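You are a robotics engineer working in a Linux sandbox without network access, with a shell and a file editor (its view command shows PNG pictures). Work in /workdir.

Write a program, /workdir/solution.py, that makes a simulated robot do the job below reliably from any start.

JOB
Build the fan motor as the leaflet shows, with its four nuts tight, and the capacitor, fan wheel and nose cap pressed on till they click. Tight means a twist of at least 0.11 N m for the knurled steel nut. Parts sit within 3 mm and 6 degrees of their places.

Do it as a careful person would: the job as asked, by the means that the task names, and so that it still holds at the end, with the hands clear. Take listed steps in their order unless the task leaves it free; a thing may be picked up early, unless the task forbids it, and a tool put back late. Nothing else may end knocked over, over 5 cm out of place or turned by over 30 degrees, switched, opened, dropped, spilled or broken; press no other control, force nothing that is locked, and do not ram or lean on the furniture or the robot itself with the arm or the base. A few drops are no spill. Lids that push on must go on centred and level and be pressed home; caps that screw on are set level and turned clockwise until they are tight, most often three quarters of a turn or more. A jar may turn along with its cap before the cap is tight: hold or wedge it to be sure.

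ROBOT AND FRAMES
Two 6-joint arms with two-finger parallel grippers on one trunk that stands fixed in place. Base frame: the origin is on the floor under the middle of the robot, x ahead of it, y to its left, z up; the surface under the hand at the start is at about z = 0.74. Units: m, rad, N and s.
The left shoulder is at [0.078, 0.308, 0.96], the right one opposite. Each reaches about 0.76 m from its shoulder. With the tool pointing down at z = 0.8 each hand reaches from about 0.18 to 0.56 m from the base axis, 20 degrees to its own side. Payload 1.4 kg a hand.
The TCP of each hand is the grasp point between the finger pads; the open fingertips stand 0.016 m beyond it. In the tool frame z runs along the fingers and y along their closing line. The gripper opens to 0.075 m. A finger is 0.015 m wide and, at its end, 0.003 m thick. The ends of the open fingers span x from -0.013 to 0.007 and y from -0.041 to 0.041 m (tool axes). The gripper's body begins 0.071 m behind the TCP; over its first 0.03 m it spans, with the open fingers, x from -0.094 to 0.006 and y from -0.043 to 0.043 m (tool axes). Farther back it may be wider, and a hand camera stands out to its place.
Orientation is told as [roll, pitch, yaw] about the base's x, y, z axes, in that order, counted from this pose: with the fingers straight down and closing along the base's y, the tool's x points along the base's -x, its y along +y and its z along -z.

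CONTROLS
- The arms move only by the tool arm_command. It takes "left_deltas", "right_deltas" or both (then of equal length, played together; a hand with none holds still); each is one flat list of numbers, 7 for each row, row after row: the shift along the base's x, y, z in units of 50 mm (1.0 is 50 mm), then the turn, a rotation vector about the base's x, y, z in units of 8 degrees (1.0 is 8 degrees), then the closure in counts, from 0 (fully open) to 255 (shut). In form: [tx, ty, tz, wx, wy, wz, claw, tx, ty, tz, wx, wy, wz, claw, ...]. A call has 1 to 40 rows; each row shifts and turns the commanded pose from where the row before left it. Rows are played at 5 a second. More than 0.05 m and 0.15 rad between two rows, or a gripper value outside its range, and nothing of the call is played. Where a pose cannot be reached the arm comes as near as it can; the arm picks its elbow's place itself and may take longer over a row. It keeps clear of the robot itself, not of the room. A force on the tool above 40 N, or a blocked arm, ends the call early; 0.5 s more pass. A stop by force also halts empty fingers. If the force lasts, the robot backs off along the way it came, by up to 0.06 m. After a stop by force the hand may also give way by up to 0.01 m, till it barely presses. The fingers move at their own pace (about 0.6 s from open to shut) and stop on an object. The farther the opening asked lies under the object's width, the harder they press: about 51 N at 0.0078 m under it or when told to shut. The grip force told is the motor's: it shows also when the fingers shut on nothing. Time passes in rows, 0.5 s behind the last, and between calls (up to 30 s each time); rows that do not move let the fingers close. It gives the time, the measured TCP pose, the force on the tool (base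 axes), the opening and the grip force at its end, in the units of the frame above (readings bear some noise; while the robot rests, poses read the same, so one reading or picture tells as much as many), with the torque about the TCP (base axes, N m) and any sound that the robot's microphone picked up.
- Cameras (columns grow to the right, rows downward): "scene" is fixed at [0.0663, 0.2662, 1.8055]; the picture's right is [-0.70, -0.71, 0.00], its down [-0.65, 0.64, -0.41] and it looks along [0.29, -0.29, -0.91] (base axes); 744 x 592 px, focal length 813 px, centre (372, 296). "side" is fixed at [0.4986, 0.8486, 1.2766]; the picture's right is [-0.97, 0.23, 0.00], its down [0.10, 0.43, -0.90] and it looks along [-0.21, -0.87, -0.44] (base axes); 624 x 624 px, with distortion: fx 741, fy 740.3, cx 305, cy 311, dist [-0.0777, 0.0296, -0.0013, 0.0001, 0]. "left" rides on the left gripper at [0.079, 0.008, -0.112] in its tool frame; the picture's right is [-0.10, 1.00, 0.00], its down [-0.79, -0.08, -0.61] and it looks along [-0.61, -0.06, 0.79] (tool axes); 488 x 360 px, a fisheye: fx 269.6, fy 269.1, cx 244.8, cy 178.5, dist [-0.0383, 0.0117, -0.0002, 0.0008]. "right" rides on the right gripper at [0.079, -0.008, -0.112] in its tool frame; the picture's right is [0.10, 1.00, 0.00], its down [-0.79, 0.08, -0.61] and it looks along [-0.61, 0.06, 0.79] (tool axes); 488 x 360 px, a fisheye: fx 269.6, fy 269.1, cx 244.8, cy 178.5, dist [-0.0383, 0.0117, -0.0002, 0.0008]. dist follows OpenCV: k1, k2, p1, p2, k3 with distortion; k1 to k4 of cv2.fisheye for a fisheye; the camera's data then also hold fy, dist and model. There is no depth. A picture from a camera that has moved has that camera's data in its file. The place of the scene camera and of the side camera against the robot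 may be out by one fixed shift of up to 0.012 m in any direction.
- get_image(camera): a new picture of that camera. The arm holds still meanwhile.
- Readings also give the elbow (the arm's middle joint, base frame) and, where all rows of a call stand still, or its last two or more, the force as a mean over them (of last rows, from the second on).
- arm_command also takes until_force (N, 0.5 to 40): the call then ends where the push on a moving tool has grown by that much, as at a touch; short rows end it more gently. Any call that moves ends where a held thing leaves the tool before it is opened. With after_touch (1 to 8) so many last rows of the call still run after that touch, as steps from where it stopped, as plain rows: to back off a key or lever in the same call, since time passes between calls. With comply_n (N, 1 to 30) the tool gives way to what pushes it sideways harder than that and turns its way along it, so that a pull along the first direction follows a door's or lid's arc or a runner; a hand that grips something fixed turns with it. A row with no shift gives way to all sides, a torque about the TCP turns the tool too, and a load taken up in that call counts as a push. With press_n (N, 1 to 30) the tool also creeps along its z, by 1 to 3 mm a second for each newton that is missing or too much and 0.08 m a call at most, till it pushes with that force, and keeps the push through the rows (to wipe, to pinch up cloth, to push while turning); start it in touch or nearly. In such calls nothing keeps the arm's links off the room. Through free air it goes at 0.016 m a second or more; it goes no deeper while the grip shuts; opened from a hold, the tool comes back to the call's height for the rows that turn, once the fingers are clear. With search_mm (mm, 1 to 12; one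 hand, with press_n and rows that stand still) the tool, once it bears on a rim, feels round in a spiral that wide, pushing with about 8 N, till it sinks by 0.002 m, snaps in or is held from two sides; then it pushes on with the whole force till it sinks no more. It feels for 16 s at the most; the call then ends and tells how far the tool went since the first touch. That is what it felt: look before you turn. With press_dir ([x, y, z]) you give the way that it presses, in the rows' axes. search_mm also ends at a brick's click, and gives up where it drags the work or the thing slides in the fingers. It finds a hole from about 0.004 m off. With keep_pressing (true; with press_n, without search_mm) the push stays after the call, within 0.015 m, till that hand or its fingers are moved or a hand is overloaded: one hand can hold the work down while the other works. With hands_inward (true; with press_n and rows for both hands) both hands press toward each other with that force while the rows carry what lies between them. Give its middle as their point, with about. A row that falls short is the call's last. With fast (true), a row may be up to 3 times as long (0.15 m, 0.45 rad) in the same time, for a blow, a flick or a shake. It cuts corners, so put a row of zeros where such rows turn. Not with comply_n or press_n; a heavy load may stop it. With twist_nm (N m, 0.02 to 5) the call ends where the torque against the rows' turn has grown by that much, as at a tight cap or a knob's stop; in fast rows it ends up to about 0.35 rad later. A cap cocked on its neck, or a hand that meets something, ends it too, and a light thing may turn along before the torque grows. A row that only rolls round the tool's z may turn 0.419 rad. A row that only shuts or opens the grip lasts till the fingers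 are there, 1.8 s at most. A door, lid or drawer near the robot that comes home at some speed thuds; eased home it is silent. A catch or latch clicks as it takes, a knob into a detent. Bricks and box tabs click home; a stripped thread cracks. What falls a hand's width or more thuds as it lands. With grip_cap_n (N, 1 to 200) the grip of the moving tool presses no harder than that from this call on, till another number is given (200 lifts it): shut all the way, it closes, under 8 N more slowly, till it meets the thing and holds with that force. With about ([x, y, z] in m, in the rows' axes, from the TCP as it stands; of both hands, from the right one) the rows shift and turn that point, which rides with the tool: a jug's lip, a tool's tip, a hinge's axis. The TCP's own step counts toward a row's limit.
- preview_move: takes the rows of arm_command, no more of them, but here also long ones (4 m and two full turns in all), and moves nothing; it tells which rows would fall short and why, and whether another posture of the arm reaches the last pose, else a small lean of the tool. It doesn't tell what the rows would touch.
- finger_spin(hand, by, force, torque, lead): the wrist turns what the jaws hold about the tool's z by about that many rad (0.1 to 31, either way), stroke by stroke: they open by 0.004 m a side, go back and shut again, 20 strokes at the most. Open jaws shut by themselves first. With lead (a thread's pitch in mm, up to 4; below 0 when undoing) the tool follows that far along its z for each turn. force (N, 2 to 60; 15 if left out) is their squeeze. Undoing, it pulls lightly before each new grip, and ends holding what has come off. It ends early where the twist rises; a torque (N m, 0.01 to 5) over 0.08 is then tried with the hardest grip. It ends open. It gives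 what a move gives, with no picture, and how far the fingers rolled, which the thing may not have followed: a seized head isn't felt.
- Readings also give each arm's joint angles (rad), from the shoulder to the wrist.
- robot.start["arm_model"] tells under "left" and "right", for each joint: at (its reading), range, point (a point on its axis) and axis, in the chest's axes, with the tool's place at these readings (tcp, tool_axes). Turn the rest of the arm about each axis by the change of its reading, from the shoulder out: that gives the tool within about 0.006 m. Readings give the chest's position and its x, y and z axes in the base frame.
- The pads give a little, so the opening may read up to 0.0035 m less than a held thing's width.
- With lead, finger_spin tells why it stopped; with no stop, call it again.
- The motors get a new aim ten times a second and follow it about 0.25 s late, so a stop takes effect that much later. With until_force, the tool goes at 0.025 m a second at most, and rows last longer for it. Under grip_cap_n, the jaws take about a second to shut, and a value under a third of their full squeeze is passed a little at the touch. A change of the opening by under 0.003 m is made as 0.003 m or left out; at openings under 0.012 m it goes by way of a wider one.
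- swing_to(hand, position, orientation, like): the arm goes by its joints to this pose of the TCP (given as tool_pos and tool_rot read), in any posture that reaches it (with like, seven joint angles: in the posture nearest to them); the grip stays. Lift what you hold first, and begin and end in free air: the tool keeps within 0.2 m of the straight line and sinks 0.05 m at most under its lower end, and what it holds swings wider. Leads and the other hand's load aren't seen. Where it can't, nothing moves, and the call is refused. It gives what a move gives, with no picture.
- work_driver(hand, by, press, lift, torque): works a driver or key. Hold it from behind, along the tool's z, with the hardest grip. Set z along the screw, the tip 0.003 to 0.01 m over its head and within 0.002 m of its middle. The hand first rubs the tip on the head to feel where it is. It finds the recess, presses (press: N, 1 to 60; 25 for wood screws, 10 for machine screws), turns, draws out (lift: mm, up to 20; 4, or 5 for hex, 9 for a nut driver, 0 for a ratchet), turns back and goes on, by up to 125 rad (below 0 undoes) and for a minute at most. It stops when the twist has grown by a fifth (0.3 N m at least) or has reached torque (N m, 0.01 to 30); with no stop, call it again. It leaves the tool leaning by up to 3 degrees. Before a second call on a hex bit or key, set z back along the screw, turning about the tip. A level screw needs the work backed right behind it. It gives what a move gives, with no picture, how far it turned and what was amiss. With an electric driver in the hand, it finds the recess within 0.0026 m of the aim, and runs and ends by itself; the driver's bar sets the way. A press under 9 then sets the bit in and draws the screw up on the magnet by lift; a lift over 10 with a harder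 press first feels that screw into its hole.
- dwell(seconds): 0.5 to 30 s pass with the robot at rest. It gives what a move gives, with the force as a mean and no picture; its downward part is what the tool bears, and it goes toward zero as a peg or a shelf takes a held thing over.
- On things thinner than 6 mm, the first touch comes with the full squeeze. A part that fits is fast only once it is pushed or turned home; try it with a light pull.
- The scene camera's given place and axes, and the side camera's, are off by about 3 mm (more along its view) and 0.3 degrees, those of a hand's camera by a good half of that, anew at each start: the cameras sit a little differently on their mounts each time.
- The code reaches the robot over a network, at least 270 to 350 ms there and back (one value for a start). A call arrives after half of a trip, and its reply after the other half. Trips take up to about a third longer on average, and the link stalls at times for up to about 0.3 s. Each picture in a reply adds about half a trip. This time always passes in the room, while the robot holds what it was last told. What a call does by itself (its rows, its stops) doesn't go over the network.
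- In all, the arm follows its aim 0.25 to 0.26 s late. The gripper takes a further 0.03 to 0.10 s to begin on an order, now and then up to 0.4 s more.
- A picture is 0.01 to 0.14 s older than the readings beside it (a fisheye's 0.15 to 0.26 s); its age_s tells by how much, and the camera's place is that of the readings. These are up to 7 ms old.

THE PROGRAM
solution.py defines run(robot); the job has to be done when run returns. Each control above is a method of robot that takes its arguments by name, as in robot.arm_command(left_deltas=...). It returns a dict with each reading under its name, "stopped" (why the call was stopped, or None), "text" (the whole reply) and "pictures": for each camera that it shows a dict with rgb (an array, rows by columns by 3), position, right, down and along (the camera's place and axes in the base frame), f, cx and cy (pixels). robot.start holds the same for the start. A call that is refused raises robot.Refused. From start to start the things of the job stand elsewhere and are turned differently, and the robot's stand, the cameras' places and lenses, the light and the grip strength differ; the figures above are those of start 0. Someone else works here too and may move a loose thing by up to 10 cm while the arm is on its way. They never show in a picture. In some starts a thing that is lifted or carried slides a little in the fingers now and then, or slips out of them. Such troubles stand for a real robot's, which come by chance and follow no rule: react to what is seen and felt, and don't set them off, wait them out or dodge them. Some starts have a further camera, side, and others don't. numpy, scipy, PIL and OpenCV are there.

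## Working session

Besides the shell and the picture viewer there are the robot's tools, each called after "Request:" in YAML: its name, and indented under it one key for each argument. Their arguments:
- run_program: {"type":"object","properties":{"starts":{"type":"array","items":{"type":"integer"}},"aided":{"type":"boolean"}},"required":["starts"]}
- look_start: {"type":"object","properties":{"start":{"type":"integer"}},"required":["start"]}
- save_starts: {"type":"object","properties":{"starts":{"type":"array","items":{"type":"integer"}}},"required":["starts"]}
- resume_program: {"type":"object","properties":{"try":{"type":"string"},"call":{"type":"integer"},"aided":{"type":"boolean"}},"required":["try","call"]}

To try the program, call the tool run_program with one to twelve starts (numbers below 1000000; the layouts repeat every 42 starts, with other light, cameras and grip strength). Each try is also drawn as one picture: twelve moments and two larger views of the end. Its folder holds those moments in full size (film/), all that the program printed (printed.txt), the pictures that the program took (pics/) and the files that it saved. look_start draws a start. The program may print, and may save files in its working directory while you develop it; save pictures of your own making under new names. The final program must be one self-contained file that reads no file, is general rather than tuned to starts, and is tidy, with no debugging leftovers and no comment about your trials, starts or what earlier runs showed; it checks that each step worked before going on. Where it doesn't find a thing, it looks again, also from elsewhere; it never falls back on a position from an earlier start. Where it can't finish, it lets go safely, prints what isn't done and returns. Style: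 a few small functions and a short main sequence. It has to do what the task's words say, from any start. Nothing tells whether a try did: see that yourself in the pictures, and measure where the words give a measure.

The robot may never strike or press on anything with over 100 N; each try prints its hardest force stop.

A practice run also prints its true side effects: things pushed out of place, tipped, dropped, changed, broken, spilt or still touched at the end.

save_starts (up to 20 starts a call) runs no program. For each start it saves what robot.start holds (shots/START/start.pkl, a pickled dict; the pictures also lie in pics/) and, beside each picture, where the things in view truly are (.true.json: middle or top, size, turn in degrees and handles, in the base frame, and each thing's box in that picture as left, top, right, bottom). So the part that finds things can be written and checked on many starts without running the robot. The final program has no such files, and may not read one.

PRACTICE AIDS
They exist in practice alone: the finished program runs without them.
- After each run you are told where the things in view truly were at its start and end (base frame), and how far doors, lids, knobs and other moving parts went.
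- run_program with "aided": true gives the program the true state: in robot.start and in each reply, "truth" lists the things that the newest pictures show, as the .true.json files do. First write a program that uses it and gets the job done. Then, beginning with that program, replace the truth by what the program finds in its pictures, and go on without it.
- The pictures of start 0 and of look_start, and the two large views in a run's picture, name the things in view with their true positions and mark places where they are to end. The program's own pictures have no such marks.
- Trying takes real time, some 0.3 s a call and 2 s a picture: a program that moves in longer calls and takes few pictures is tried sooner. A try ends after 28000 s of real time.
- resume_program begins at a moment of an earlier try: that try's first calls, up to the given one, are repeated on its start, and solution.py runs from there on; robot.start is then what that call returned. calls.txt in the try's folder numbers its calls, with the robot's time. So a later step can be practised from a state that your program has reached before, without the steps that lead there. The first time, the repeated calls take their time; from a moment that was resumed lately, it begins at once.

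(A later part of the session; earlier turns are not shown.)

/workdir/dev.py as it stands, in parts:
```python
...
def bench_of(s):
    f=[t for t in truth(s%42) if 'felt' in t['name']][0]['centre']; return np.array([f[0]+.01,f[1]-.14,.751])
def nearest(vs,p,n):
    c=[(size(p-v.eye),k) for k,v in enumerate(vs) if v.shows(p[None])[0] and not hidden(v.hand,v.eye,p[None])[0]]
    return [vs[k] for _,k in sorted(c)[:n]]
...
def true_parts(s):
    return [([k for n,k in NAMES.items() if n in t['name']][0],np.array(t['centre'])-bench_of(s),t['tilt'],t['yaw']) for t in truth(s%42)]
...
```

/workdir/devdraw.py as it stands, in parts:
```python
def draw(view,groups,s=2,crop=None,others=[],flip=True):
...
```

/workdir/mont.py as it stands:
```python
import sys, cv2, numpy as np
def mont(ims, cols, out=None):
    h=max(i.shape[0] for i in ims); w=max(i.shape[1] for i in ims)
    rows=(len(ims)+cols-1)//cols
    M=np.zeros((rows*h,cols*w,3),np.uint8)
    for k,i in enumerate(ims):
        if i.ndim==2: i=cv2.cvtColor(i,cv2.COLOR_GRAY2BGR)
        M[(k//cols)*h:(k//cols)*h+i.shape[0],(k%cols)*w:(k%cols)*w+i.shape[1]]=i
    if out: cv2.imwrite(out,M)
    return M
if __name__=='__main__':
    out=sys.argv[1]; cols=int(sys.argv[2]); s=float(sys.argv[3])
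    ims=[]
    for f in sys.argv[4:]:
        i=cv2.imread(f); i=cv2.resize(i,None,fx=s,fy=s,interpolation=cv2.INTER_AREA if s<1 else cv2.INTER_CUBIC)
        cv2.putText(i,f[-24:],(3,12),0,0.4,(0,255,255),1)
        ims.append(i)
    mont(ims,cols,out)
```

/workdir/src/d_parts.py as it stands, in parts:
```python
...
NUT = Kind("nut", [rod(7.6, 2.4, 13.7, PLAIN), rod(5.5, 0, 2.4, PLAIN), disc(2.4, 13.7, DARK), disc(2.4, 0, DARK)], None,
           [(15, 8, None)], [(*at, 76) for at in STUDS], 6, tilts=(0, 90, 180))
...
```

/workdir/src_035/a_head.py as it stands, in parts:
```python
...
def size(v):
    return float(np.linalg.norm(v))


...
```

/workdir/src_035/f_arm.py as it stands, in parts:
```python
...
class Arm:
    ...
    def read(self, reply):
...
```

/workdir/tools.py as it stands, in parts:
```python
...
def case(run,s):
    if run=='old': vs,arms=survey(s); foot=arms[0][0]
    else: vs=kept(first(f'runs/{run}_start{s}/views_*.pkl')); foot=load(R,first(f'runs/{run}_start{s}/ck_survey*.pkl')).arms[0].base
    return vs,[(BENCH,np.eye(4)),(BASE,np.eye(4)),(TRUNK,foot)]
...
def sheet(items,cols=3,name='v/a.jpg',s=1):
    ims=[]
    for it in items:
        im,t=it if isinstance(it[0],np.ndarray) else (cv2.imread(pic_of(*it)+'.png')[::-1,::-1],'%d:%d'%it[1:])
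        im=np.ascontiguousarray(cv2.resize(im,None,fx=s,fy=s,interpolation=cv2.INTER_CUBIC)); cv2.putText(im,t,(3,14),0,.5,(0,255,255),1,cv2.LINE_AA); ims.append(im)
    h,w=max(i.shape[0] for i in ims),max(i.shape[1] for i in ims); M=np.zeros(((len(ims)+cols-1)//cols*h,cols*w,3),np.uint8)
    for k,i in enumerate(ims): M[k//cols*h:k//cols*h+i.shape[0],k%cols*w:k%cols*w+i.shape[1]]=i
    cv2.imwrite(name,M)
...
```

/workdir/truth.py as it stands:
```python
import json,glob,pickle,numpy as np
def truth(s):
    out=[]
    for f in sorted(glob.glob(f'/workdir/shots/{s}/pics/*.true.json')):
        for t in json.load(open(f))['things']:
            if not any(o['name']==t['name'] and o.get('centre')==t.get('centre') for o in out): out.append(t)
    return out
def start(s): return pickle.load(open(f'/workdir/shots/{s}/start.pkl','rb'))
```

```bash
cd /workdir && cat devrun.py && cat xa.py && cat build.py && cat ed.py && cat dev.py && cat tools.py
```

```text
import pickle, time, os, sys, traceback
np.set_printoptions(suppress=True,linewidth=200)
T0=time.time(); LIMIT=dict(troubles=2,each=1,real=3600)
class Spy:
    def __init__(s,r,n=0): s._r=r; s.n=n; s.start=r.start; s.Refused=r.Refused; s.t=0
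    def __getattr__(s,name):
        f=getattr(s._r,name)
        def g(**k):
            s.n+=1
            if time.time()-T0>LIMIT['real']: raise RuntimeError('out of real time')
            try: out=f(**k)
            except s.Refused as e: log('REFUSED',name,str(e)[:200]); s.n-=1; raise
            s.t=out.get('time',s.t)
            if out.get('heard'): log('  HEARD',out['heard'],'call',s.n)
            return out
        return g
KINDS={k.name:k for k in STEPS}
def save(cell,name):
    st=dict(n=cell.robot.n,motor=cell.motor,parts=[(p.kind.name,p.pose,p.seat,p.home,p.quality) for p in cell.parts],
        arms=[{k:(cell.parts.index(v) if k=='part' and v else {a:b for a,b in v.items() if a!='pictures'} if k=='reply' else v) for k,v in a.__dict__.items() if k!='robot'} for a in cell.arms])
    pickle.dump(st,open(f'ck_{name}.pkl','wb')); log('CHECKPOINT',name,'call',cell.robot.n,'t',cell.robot.t,'real',round(time.time()-T0),'cpu',round(time.process_time()))
def load(robot,path):
    st=pickle.load(open(path,'rb')); cell=Cell.__new__(Cell); cell.robot=Spy(robot,st['n']); cell.motor=st['motor']; cell.parts=[]; cell.duds=[]; cell.turns=itertools.cycle((.9,-.9,0))
    for n,pose,seat,*home in st['parts']: p=Part(KINDS[n],pose,home[1] if len(home)>1 else .5); p.seat=seat; p.home=home[0] if home else None; cell.parts.append(p)
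    cell.arms=[]
    for d in st['arms']:
        a=Arm.__new__(Arm); a.__dict__.update(d); a.robot=cell.robot; a.__dict__.setdefault('lead',np.zeros(6)); a.__dict__.setdefault('clicked',False)
        if a.part is not None: a.part=cell.parts[a.part]
        a.adopt(a.errors,a.doubt); cell.arms.append(a)
    return cell
def tool_txt(arm,T):
    y=T[:3,1]; h=np.arctan2(-y[0],y[1])
    return '%s head %d lean %d q %s'%(arm.side,h/DEG,np.arctan2(T[:2,2]@[np.cos(h),np.sin(h)],-T[2,2])/DEG,arm.angles_to(T).round(1).tolist())
SHOTS=[]; NAME=['x']
LOG=open('log.txt','w') if 'dev' not in globals() else None
def log(*a):
    if LOG: print(*a,file=LOG,flush=True)
def pose_txt(p): return '%s at %s tilt %d yaw %d'%(p.kind.name,(p.middle*1000).round().tolist(),np.arccos(np.clip(p.pose[2,2],-1,1))/DEG,np.arctan2(p.pose[1,0],p.pose[0,0])/DEG)
def log_move(part,m):
    direct=m.way=='seat'
    if m.arm: log('MOVE',m.way,'%.1f'%m.cost,pose_txt(part),tool_txt(m.arm,part.pose@inv(m.hold)),'->',tool_txt(m.arm,m.goal@inv(m.hold)),'' if direct else pose_txt(Part(part.kind,m.goal)))
def keep_views(views,name): pickle.dump([({k:(cv2.imencode('.png',x)[1] if k=='rgb' else x) for k,x in v.lens.items()},v.pose,[p for _,p in v.riders]) for v in views],open(name,'wb'))
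def log_survey(cell,views):
    for p in cell.loose(): log('  found',pose_txt(p),'q %.2f'%p.quality)
    keep_views(views,'views_%d.pkl'%cell.robot.n); save(cell,'survey%d'%cell.robot.n)
def log_found(cell,views,part):
    p=cell.parts[0]; new=p.kind is part.kind and p.seat is None and not hasattr(p,'old'); log('  again',pose_txt(p) if new else 'none','q %.2f'%p.quality)
    for q in cell.parts: q.old=1
    keep_views(views,'views_%d.pkl'%cell.robot.n)
    for v in views: log_shot(cell,v,p if new else part,'again')
def log_trouble(cell,t):
    log('TROUBLE',t,'call',cell.robot.n); save(cell,'trouble%d'%cell.robot.n); LIMIT['troubles']-=1
    if LIMIT['troubles']<0: raise RuntimeError('too many troubles')
def log_shot(cell,view,part,text,pose=None):
    if not LOG: return
    pose=part.pose if pose is None else pose
    with open('poses.pkl','ab') as f: pickle.dump((cell.robot.n,text,view.pose,[p for _,p in view.riders],part.kind.name,pose,cell.motor),f)
    r=max(40,min(80,int(part.kind.radius*1000*2.2)))
    im=draw(view,[[(part.kind.solids,pose)]],100/r,(carry(pose,part.kind.middle),r,r),[]); im=cv2.resize(im,(200,200))
    cv2.putText(im,'%d %s'%(cell.robot.n,text),(3,13),0,.45,(0,255,255),1,cv2.LINE_AA); SHOTS.append(im)
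def dump(name='shots.jpg',cols=7):
    if not SHOTS: return
    M=np.zeros(((len(SHOTS)+cols-1)//cols*200,cols*200,3),np.uint8)
    for k,i in enumerate(SHOTS): M[k//cols*200:k//cols*200+200,k%cols*200:k%cols*200+200]=i
    cv2.imwrite(name,M); SHOTS.clear()
def chatty():
    loc=Arm.locate
    def locate(self,*a,**k):
        fit,st=loc(self,*a,**k); log('   look q %.2f n %d'%(fit.quality,fit.count),six(fit.step)); return fit,st
    Arm.locate=locate
def go_on(cell,only=None,stop=None):
    """dev main loop: installs what is not yet seated"""
    for n,(kind,k) in enumerate([(kind,k) for kind in STEPS for k in range(len(kind.seats))]):
        if k<sum(p.kind is kind and p.seat is not None for p in cell.parts) or only and kind not in only: continue
        name='%02d%s'%(n,kind.name.split()[-1]); log('=====',name)
        LIMIT['troubles']=LIMIT['each']
        try: install(cell,kind,kind.seats[k])
        except Exception as e:
            log('FAILED',traceback.format_exc()); print('FAILED',name,repr(e)); save(cell,'fail')
            if kind not in (CAPACITOR,FELT,SLEEVE,NUT,COLLAR) or 'real time' in repr(e): return
            try: clear_hands(cell)
            except Exception as e: log('FAILED',traceback.format_exc()); return
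        finally: dump('s_%s.jpg'%name)
        save(cell,name)
        if stop and name.startswith(stop): break
    for arm in cell.arms: cell.park(arm)
    print('done')
def begin(robot):
    cell=Cell(Spy(robot)); cell.find_bench(); chatty(); return cell
def run(robot):
    LIMIT.update(real=7500,each=4)
    cell=begin(robot)
    go_on(cell)
import sys,glob
s=''.join(open(f).read() for f in sorted(glob.glob('/workdir/src/*.py')))
for f in sys.argv[1:]: s+='\n'+open(f).read()
open('/workdir/solution.py','w').write(s.rstrip()+'\n'); compile(s,'solution.py','exec')
def sub(f,a,b,n=1):
    f=f if '.' in f else __import__('glob').glob('/workdir/src/%s*.py'%f)[0]
    s=open(f).read(); assert s.count(a)>=1,(f,a); assert n==0 or s.count(a)==n,(f,a,s.count(a)); open(f,'w').write(s.replace(a,b))
def between(f,a,b,new):
    f=f if '.' in f else __import__('glob').glob('/workdir/src/%s*.py'%f)[0]
    s=open(f).read(); i=s.index(a); j=s.index(b,i) if b else len(s); open(f,'w').write(s[:i]+new+s[j:])
dev=True
import glob, pickle, sys, time
from mont import mont
for f in sorted(glob.glob('/workdir/src/*.py')): exec(compile(open(f).read(),f,'exec'),globals())
exec(open('/workdir/devdraw.py').read())
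from truth import *
import warnings; warnings.simplefilter('ignore')
SURVEYS=[30,45,48,49,57,58,60,61,67,70,73,78,83]
def survey(s):
    f=glob.glob(f'runs/00[89]_start{s}/survey.pkl')[0]
    out,arms=pickle.load(open(f,'rb'))
    return [View(p,pose,[(s_,r) for (s_,_),r in zip(hand(.0752),rid)]) for p,pose,rid in out],arms
def bench_of(s):
    f=[t for t in truth(s%42) if 'felt' in t['name']][0]['centre']; return np.array([f[0]+.01,f[1]-.14,.751])
def nearest(vs,p,n):
    c=[(size(p-v.eye),k) for k,v in enumerate(vs) if v.shows(p[None])[0] and not hidden(v.hand,v.eye,p[None])[0]]
    return [vs[k] for _,k in sorted(c)[:n]]
NAMES={'bush':BUSH,'felt':FELT,'core':CORE,'rotor':ROTOR,'collar':COLLAR,'sleeve':SLEEVE,'plate':PLATE,'nut':NUT,'capac':CAPACITOR,'fan':FAN}
def true_parts(s):
    return [([k for n,k in NAMES.items() if n in t['name']][0],np.array(t['centre'])-bench_of(s),t['tilt'],t['yaw']) for t in truth(s%42)]
exec(open('/workdir/devrun.py').read())
exec(open('/workdir/tools.py').read())
class R: start=None; Refused=Exception
def fake(s,found=True):
    cell=load(R,'runs/027_start0/ck_survey28.pkl'); d=bench_of(s)-bench_of(0)
    for a in cell.arms: a.stand=frame(-d)@a.stand; a.adopt(a.errors,a.doubt)
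    nose=[p for p in cell.parts if p.kind is NOSE]; cell.parts=[]
    f=glob.glob(f'runs/027_start{s}/ck_survey2*.pkl')
    if f and found: cell.parts=load(R,f[0]).parts; return cell
    if found and os.path.exists(f'v/found{s}.pkl'):
        cell.parts=[Part(KINDS[n],p) for n,p in pickle.load(open(f'v/found{s}.pkl','rb'))]; return cell
    late=[]
    for t in truth(s%42):
        k=[k for n,k in NAMES.items() if n in t['name']][0]; p=np.array(t['centre'])-bench_of(s); tilt,yaw=t['tilt'],t['yaw']
        if tilt>30: late.append((k,p,tilt,yaw,t))
        else: cell.parts.append(Part(k,true_pose(k,p,tilt,yaw,t)))
    rng=np.random.default_rng(s)
    for k,p,tilt,yaw,t in late:
        W=Obstacles(cell.bodies()[1:]); c=[true_pose(k,p,tilt,y,t) for y in rng.uniform(0,360,30)]
        if k is CAPACITOR and abs(tilt-90)>5: c=[true_pose(k,p,tilt,y,t) for y in (0,180)]; c=[max(c,key=lambda q:q[0,2]*np.sign(90-tilt))]
        if k is NUT: c=[true_pose(k,p,tilt,yaw,t)]
        cell.parts.append(Part(k,max(c,key=lambda q:min(W.gaps_to(Obstacles([(k.solids,np.eye(4))]),q).min(),.003))))
    W=Obstacles(cell.bodies()[1:]+[(BENCH[2:],np.eye(4))])
    while True:
        q=frame((rng.uniform(-.17,.09),rng.uniform(-.35,.35),0))
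        if W.gaps_to(Obstacles([(NOSE.solids,np.eye(4))]),q).min()>.015: break
    cell.parts.append(Part(NOSE,q))
    return cell
def true_pose(k,p,tilt,yaw,t):
    R_=frame(turn=Z*(yaw+90)*DEG)@frame(turn=X*tilt*DEG)
    if tilt>30: R_=frame(turn=Z*(yaw+LIE.get(k,0))*DEG)@frame(turn=X*tilt*DEG)
    lo,hi=k.corners[:,2].min(),k.corners[:,2].max()
    pose=frame(p)@R_@frame(-Z*(lo+hi)/2)
    if k in (FELT,PLATE): return STANDS[k]
    return pose
LIE={CAPACITOR:-90}
import json
from PIL import Image
def pic(path):
    d=json.load(open(path+'.json')); d['rgb']=np.array(Image.open(path+'.png').convert('RGB')); return d
def kept(path):
    out=[]
    for lens,pose,rid in pickle.load(open(path,'rb')):
        lens=dict(lens); lens['rgb']=cv2.imdecode(lens['rgb'],1)
        out.append(View(lens,pose,[(s_,r) for (s_,_),r in zip(hand(.0752),rid)]))
    return out
def names(cell,part):
    out=[('bench%d'%k,[s],np.eye(4)) for k,s in enumerate(BENCH)]+[('motor',*b) for b in cell.built()]+[(p.kind.name,*p.body) for p in cell.loose() if p is not part]+[('trunk',TRUNK,cell.arms[0].base)]
    return [(n,Obstacles([(s,p)])) for n,s,p in out]
def why(cell,kind,at=None,lim=.004):
    part=min([p for p in cell.loose() if p.kind is kind],key=lambda p:size(p.middle[:2]*1000-at) if at else 0); print(pose_txt(part), 'x-axis z %.2f'%part.pose[2,0], 'low %.1f'%(carry(part.pose,kind.corners)[:,2].min()*1000))
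    picks,widths=grasps(kind,part.pose); N=names(cell,part); itself=Obstacles([part.body])
    for T,w in list(zip(picks,widths))[::1]:
        c=[round(float(strain(a,T)+strain(a,raised(T,.03))),1) for a in cell.arms]
        if min(c)==np.inf: continue
        H=swept_hand(w-MM,w+TO_TAKE); g=sorted((min(o.gaps_to(H,cell.arms[0].above(T,h)).min() for h in (0,.012,.025,.04,.06)),n) for n,o in N)[:3]
        if g[0][0]>-lim: print(tool_txt(cell.arms[int(np.argmin(c))],T).split(' q')[0],c,['%s %.1f'%(n,x*1000) for x,n in g if x<.005],'self %.1f'%(itself.gaps_to(swept_hand(w+TO_TAKE,w+TO_TAKE),T).min()*1000))
def judge(s,parts):
    T=true_parts(s); out=[]
    for kind in STEPS:
        P=[p for p in parts if p.kind is kind]; txt='-'*(len(kind.seats)-len(P))
        for part in P:
            c=carry(part.pose,Z*kind.height/2); d,tilt=min([(size(c-p),tl) for k,p,tl,_ in T if k is kind] or [(0,0)])
            e=np.arccos(np.clip(part.pose[2,2],-1,1))/DEG
            txt+=' %d'%(part.quality*100)+('(%.0fmm,%d/%d)'%(d*1000,e,tilt) if d>(.015 if kind is FAN else .0025) or abs(e-tilt)>8 else '')
        out.append(kind.name.split()[-1][:4]+':'+txt)
    return ' '.join(out)
import re
def first(pat): return sorted(glob.glob(pat),key=lambda x:int(re.findall(r'(\d+)\.pkl',x)[0]))[0]
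CASES=[('031',s) for s in (0,1,2,3,4,5,8,9,10,11,12,13)]+[('old',s) for s in SURVEYS]
def case(run,s):
    if run=='old': vs,arms=survey(s); foot=arms[0][0]
    else: vs=kept(first(f'runs/{run}_start{s}/views_*.pkl')); foot=load(R,first(f'runs/{run}_start{s}/ck_survey*.pkl')).arms[0].base
    return vs,[(BENCH,np.eye(4)),(BASE,np.eye(4)),(TRUNK,foot)]
def pic_of(run,s,call):
    d=f'runs/{run}_start{s}'; calls=[int(l.split()[0]) for l in open(d+'/calls.txt') if 'get_image' in l]
    fs=sorted([f[:-4] for f in glob.glob(d+'/pics/*.png') if not os.path.basename(f).startswith('000')],key=lambda f:int(os.path.basename(f).split('_')[0]))
    k=max(i for i,c in enumerate(calls) if c<=call); return fs[k]
def shots(run,s):
    out=[]
    with open(f'runs/{run}_start{s}/poses.pkl','rb') as f:
        while True:
            try: out.append(pickle.load(f))
            except EOFError: return out
def shot(run,s,call,k=-1):
    n,text,pose,rid,name,pp,motor=[x for x in shots(run,s) if x[0]==call][k]
    return View(pic(pic_of(run,s,call)),pose,[(s_,r) for (s_,_),r in zip(hand(.0752),rid)]),Part(KINDS[name],pp),motor
def ck_before(run,s,call):
    c=[(int(m[2]),m[1]) for m in re.finditer(r'CHECKPOINT (\S+) call (\d+)',open(f'runs/{run}_start{s}/log.txt').read()) if int(m[2])<=call and m[1]!='fail']
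    return load(R,f'runs/{run}_start{s}/ck_{max(c)[1]}.pkl')
def sheet(items,cols=3,name='v/a.jpg',s=1):
    ims=[]
    for it in items:
        im,t=it if isinstance(it[0],np.ndarray) else (cv2.imread(pic_of(*it)+'.png')[::-1,::-1],'%d:%d'%it[1:])
        im=np.ascontiguousarray(cv2.resize(im,None,fx=s,fy=s,interpolation=cv2.INTER_CUBIC)); cv2.putText(im,t,(3,14),0,.5,(0,255,255),1,cv2.LINE_AA); ims.append(im)
    h,w=max(i.shape[0] for i in ims),max(i.shape[1] for i in ims); M=np.zeros(((len(ims)+cols-1)//cols*h,cols*w,3),np.uint8)
    for k,i in enumerate(ims): M[k//cols*h:k//cols*h+i.shape[0],k%cols*w:k%cols*w+i.shape[1]]=i
    cv2.imwrite(name,M)
def closeups(run,s,lo,hi,r=45,sc=3.3,cols=5,name='v/a.jpg',both=False,step=1):
    items=[]
    for k,x in enumerate([x for x in shots(run,s) if lo<=x[0]<=hi][::step]):
        n,text,pose,rid,nm,pp,motor=x; v=View(pic(pic_of(run,s,n)),pose,[(s_,r_) for (s_,_),r_ in zip(hand(.0752),rid)]); p=Part(KINDS[nm],pp)
        if both: items.append((draw(v,[],sc,(p.middle,r,r)),'%d'%n))
        items.append((draw(v,[[p.body]],sc,(p.middle,r,r)),'%d %s'%(n,text)))
    sheet(items,cols,name)
CASES+=[('035',s) for s in (156,175,186,204,226,292,337,403,451,630)]
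```

```bash
cd /workdir; cat t17.py t57.py t30.py; cat devdraw.py
```

```text
exec(open('dev.py').read())
for run,s in (CASES[::-1][int(sys.argv[1])::2] if len(sys.argv)==2 else [c for c in CASES if str(c[1]) in sys.argv[2:]]):
    vs,known=case(run,s); t=time.time(); P=seek_all(vs,[k for k in STEPS for _ in k.seats],known); t=time.time()-t
    pickle.dump([(p.kind.name,p.pose) for p in P],open(f'v/found{s}.pkl','wb'))
    L=LIKELY; LIKELY=.2; ph=[p for k in (NUT,NOSE) for p in seek(vs,k,1,known+[p.body for p in P],True)]; LIKELY=L
    print(s,judge(s,P),[int(np.arccos(np.clip(p.pose[2,2],-1,1))/DEG) for p in P if p.kind is NOSE],'| ph',' '.join('%d%s'%(p.quality*100,(p.middle[:2]*1000).astype(int).tolist()) for p in ph),'t',round(t),flush=True)
exec(open('dev.py').read())
D=[x for f in glob.glob("v/b56_*.pkl") for x in pickle.load(open(f,"rb")) if x[6] is not None]
def support(vs,kind,pose,known):
    m=carry(pose,kind.middle); rows=[]
    for v in nearest(vs,m,4):
        P,N,K=v.outline([(kind.solids,pose)],known)
        if len(P)<4: continue
        o,w=v.edges_near(P,N,K,3); mt=np.minimum((w*np.exp(-.5*(o/.6)**2)).sum(1),1)
        out=v.rays(v.project(P)+N)-v.rays(v.project(P)); rel=v.project(P)-v.project(m)
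        d=v.rays(v.project(m)+unit(rel))-v.rays(v.project(m))
        rows.append(np.c_[mt,np.arctan2(d[:,1],d[:,0])])
    return np.vstack(rows)
def metrics(r):
    q=r[:,0].mean(); a=np.arange(8)*np.pi/4
    W=np.maximum(np.cos(r[:,1][:,None]-a),0)**4
    b=((W*r[:,:1]).sum(0)+.3)/(W.sum(0)+1)
    return q,b.min(),np.sort(b)[:4].mean(),np.exp(np.log(b).mean())
for run,s in sorted({x[:2] for x in D}):
    vs,known=case(run,s); P=[Part(KINDS[n],p) for n,p in pickle.load(open(f'v/found{s}.pkl','rb'))]; known=known+[p.body for p in P if p.kind not in (NUT,NOSE)]
    X_=[x for x in D if x[1]==s]; txt=[]
    for key in sorted({tuple(x[5]) for x in X_ if x[3] and x[2]=='nut'}):
        c=[x for x in X_ if x[3] and tuple(x[5])==key]; by=lambda t:max([x for x in c if abs(np.arccos(np.clip(x[6][2,2],-1,1))/DEG-t)<30] or c[:1],key=lambda x:x[7])
        t=c[0][4]; b=by(t)
        print(s,'true',t,' '.join('%d/%d'%(by(k)[7]*100,by(k)[8]) for k in (0,90,180)),'  m',' '.join('%d'%(100*m) for m in metrics(support(vs,NUT,b[6],known))),'err %.1f'%(size(carry(b[6],Z*.00685)-key)*1000))
    for x in X_:
        if x[6] is not None and (x[2]!='nut' and x[3] or not x[3] and x[7]>.33): txt.append(('NOSE ' if x[3] else 'ph ')+' '.join('%d'%(100*m) for m in metrics(support(vs,KINDS[x[2]],x[6],known))))
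    print('     ',' | '.join(txt))
exec(open('dev.py').read())
if __name__=='__main__':
  only=sys.argv[2].split(',') if len(sys.argv)>2 else None
  for s in eval(sys.argv[1]):
    cell=fake(s,s>41); print('=== layout',s,s%42,bench_of(s).round(3)); log=print
    for kind in STEPS:
      for seat in kind.seats:
        part=[p for p in cell.loose() if p.kind is kind][0]
        if not only or any(o in kind.name for o in only):
          for k in range(4):
            t=time.time(); P=Planner(cell,part,seat)
            try: m=P.next_move()
            except ZeroDivisionError: pass
            if m.arm is None: print('TROUBLE',pose_txt(part),'%.1fs'%(time.time()-t)); break
            print('%4.1fs '%(time.time()-t),end=''); log_move(part,m)
            part.pose=m.goal
            if m.way=='mat':
                tl=np.arccos(np.clip(m.goal[2,2],-1,1))/DEG
                if tl<30: part.pose=frame(m.goal[:3,3]*(1,1,0))@(frame(turn=rotvec(m.goal)) if tl<1 else np.eye(4))
                elif abs(tl-90)>1 and tl<150: part.pose=resting(kind,part.middle*(1,1,0),90,np.arctan2(m.goal[1,0],m.goal[0,0])/DEG)
            if m.way=='hand':
                m=P.to_seat(part.pose,arms=[cell.other(m.arm)],beside=moved(inv(m.hold),hand(m.width)+[(CAMERA,np.eye(4))])); print('      ',end=''); log_move(part,m)
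            if m.way=='seat' or m.arm is None: break
        part.seat=seat
        if kind is NUT and not only:
            t=time.time(); arm,arc=widest_arc(cell,part); print('  arc',len(arc),tool_txt(arm,arc[0]),tool_txt(arm,arc[-1]),'%.1fs'%(time.time()-t))
def draw(view,groups,s=2,crop=None,others=[],flip=True):
    im=cv2.resize(np.ascontiguousarray(view.lens['rgb'][...,::-1]),None,fx=s,fy=s,interpolation=cv2.INTER_CUBIC)
    for n,bodies in enumerate(groups):
        if not bodies: continue
        P,N,K=view.outline(bodies,others)
        for p in view.project(P): cv2.circle(im,(int(((p[0]+.5)*s-.5)*16),int(((p[1]+.5)*s-.5)*16)),12,[(255,0,255),(0,255,0),(255,255,0),(0,0,255)][n%4],-1,cv2.LINE_AA,4)
    if crop is not None:
        (u,v),w,h=view.project(np.array(crop[0])),crop[1],crop[2]
        u=int(np.clip(u,w,488-w)); v=int(np.clip(v,h,360-h)); im=im[int((v-h)*s):int((v+h)*s),int((u-w)*s):int((u+w)*s)]
    return np.ascontiguousarray(im[::-1,::-1]) if flip else im
def six(v): return np.r_[v[:3]/MM,v[3:]/DEG].round(1).tolist()
```

```bash
cd /workdir && grep CHECKPOINT runs/035_start630/log.txt | awk '{print $2,$4,$6,$8,$10}' | tr '\n' ';' ; echo; grep CHECKPOINT runs/035_start337/log.txt | awk '{print $2,$4,$6,$8,$10}' | tr '\n' ';'; echo; python3 t57.py 2>&1 | cut -c1-150 | grep true | awk '{print $1,$3,$4,$5,$6,"m",$9,"err",$NF}' | tr '\n' ';'
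```

```text
survey28 28 67.7 170 34;00bush 54 142.7 315 52;01capacitor 97 226.9 474 64;02ring 125 305.6 627 91;03core 157 359.5 705 96;04rotor 191 417.6 794 104;05collar 231 502.8 950 130;06sleeve 261 571.2 1115 153;07sleeve 290 630.7 1231 170;08sleeve 318 690.9 1325 188;09sleeve 347 766.2 1505 218;10plate 383 832.2 1602 226;11nut 485 1180.8 2237 270;12nut 562 1461.1 2676 307;trouble566 566 1506.7 2735 339;trouble670 670 1871.8 3387 385;13nut 701 1961.7 3554 390;trouble705 705 1998.3 3599 414;trouble795 795 2327.7 4103 448;14nut 838 2482.0 4387 455;15wheel 873 2534.8 4460 460;16cap 901 2589.5 4524 469;
survey28 28 66.3 175 42;00bush 54 142.1 325 55;01capacitor 122 293.9 623 87;02ring 148 363.8 783 119;03core 179 416.8 870 125;04rotor 211 472.4 973 137;trouble225 225 521.6 1144 210;05collar 275 633.4 1396 272;06sleeve 304 707.0 1579 304;07sleeve 332 788.7 1761 341;08sleeve 360 842.7 1860 356;09sleeve 389 897.6 1950 367;10plate 425 965.0 2039 376;trouble430 430 998.4 2111 397;trouble441 441 1039.8 2168 419;trouble452 452 1081.8 2216 441;trouble463 463 1117.6 2265 456;trouble474 474 1153.2 2302 472;fail 474 1153.2 2302 472;11nut 476 1156.1 2304 472;trouble485 485 1191.6 2359 490;trouble496 496 1230.6 2414 510;trouble507 507 1271.5 2458 530;trouble518 518 1312.1 2512 551;trouble530 530 1353.7 2561 571;fail 530 1353.7 2561 571;12nut 532 1356.7 2562 571;trouble541 541 1392.8 2608 590;trouble552 552 1431.6 2663 609;trouble563 563 1468.7 2706 626;trouble574 574 1509.5 2749 647;trouble585 585 1556.4 2807 674;fail 585 1556.4 2807 674;13nut 587 1559.3 2808 674;trouble596 596 1602.4 2865 700;trouble607 607 1641.1 2906 719;trouble618 618 1686.0 2956 744;trouble629 629 1732.8 3009 771;trouble641 641 1780.0 3064 796;fail 641 1780.0 3064 796;14nut 643 1783.0 3066 796;15wheel 678 1843.9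 3149 804;16cap 704 1902.6 3235 820;
156 180 49/18 42/13 38/15 m 28 err 1.0;156 180 42/6 49/10 35/5 m 30 err 0.6;156 0 57/28 43/19 42/24 m 46 err 1.6;156 90 39/21 38/21 37/29 m 26 err 1.2;175 180 28/4 26/3 28/4 m 23 err 3.5;175 0 64/46 43/28 44/38 m 51 err 1.2;175 0 61/45 46/30 42/36 m 45 err 0.6;175 0 63/44 45/27 45/37 m 52 err 1.6;186 0 63/28 40/14 39/19 m 57 err 1.7;186 90 34/10 42/16 32/12 m 24 err 0.7;186 0 57/42 41/28 43/40 m 37 err 0.6;186 0 56/40 42/25 42/36 m 41 err 0.6;204 180 48/32 46/33 51/43 m 42 err 0.4;204 180 41/19 39/18 39/20 m 30 err 1.5;204 0 41/23 38/22 37/25 m 35 err 2.2;204 0 54/34 48/30 50/41 m 51 err 0.5;292 0 57/33 45/24 41/27 m 34 err 0.4;292 0 64/48 40/27 47/44 m 56 err 0.3;292 0 58/27 42/17 45/26 m 53 err 1.8;292 0 52/35 44/27 44/41 m 38 err 1.8;403 0 60/32 41/18 37/20 m 55 err 1.5;403 0 56/36 38/19 40/30 m 49 err 2.0;403 0 54/34 37/20 41/33 m 47 err 0.8;403 90 32/14 34/19 29/14 m 25 err 3.7;451 90 28/9 46/25 31/14 m 42 err 1.5;451 90 28/10 40/24 31/16 m 33 err 2.4;451 0 61/41 39/24 44/34 m 58 err 1.1;451 0 57/41 41/26 38/32 m 50 err 0.7;630 0 60/39 44/25 48/40 m 55 err 0.6;630 0 66/48 48/31 50/46 m 64 err 0.8;630 0 59/40 48/32 49/45 m 56 err 1.1;630 0 65/51 45/30 48/45 m 55 err 0.5;57 90 33/11 58/31 36/17 m 43 err 1.6;57 0 67/37 45/22 48/33 m 65 err 1.7;57 0 66/48 47/33 48/43 m 48 err 0.3;57 0 67/49 45/28 47/42 m 65 err 0.6;61 90 37/19 51/32 37/22 m 49 err 1.6;61 0 61/46 40/26 44/39 m 41 err 0.2;61 0 68/43 49/30 46/34 m 68 err 1.6;61 0 55/41 46/33 42/39 m 39 err 0.8;
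```

```bash
cd /workdir && cat > t60.py <<'E'
exec(open('dev.py').read())
items=[]
for run,s in (('035',156),('035',204),('old',49),('old',78),('old',30)):
    vs,known=case(run,s)
    for k,p,tilt,yaw in true_parts(s):
        if k is NUT and tilt>150:
            print(s,(p*1000).round(1),tilt,(p+bench_of(s)).round(3))
            for v in nearest(vs,p,3): items.append((draw(v,[],6,(p,18,18)),'%d d%d'%(s,size(v.eye-p)*1000)))
sheet(items,6)
E
python3 t60.py
```

```text
156 [-223.  -33.   -4.] 180 [ 0.166 -0.093  0.747]
156 [-221. -205.   -4.] 180 [ 0.168 -0.265  0.747]
204 [-221.   68.   -4.] 180 [ 0.318 -0.042  0.747]
204 [-193. -437.   -4.] 180 [ 0.346 -0.547  0.747]
49 [-222. -198.   -4.] 180 [ 0.167 -0.308  0.747]
78 [-221.   68.   -4.] 180 [ 0.318 -0.042  0.747]
78 [-193. -437.   -4.] 180 [ 0.346 -0.547  0.747]
30 [-223.  -33.   -4.] 180 [ 0.166 -0.093  0.747]
30 [-221. -205.   -4.] 180 [ 0.168 -0.265  0.747]
```

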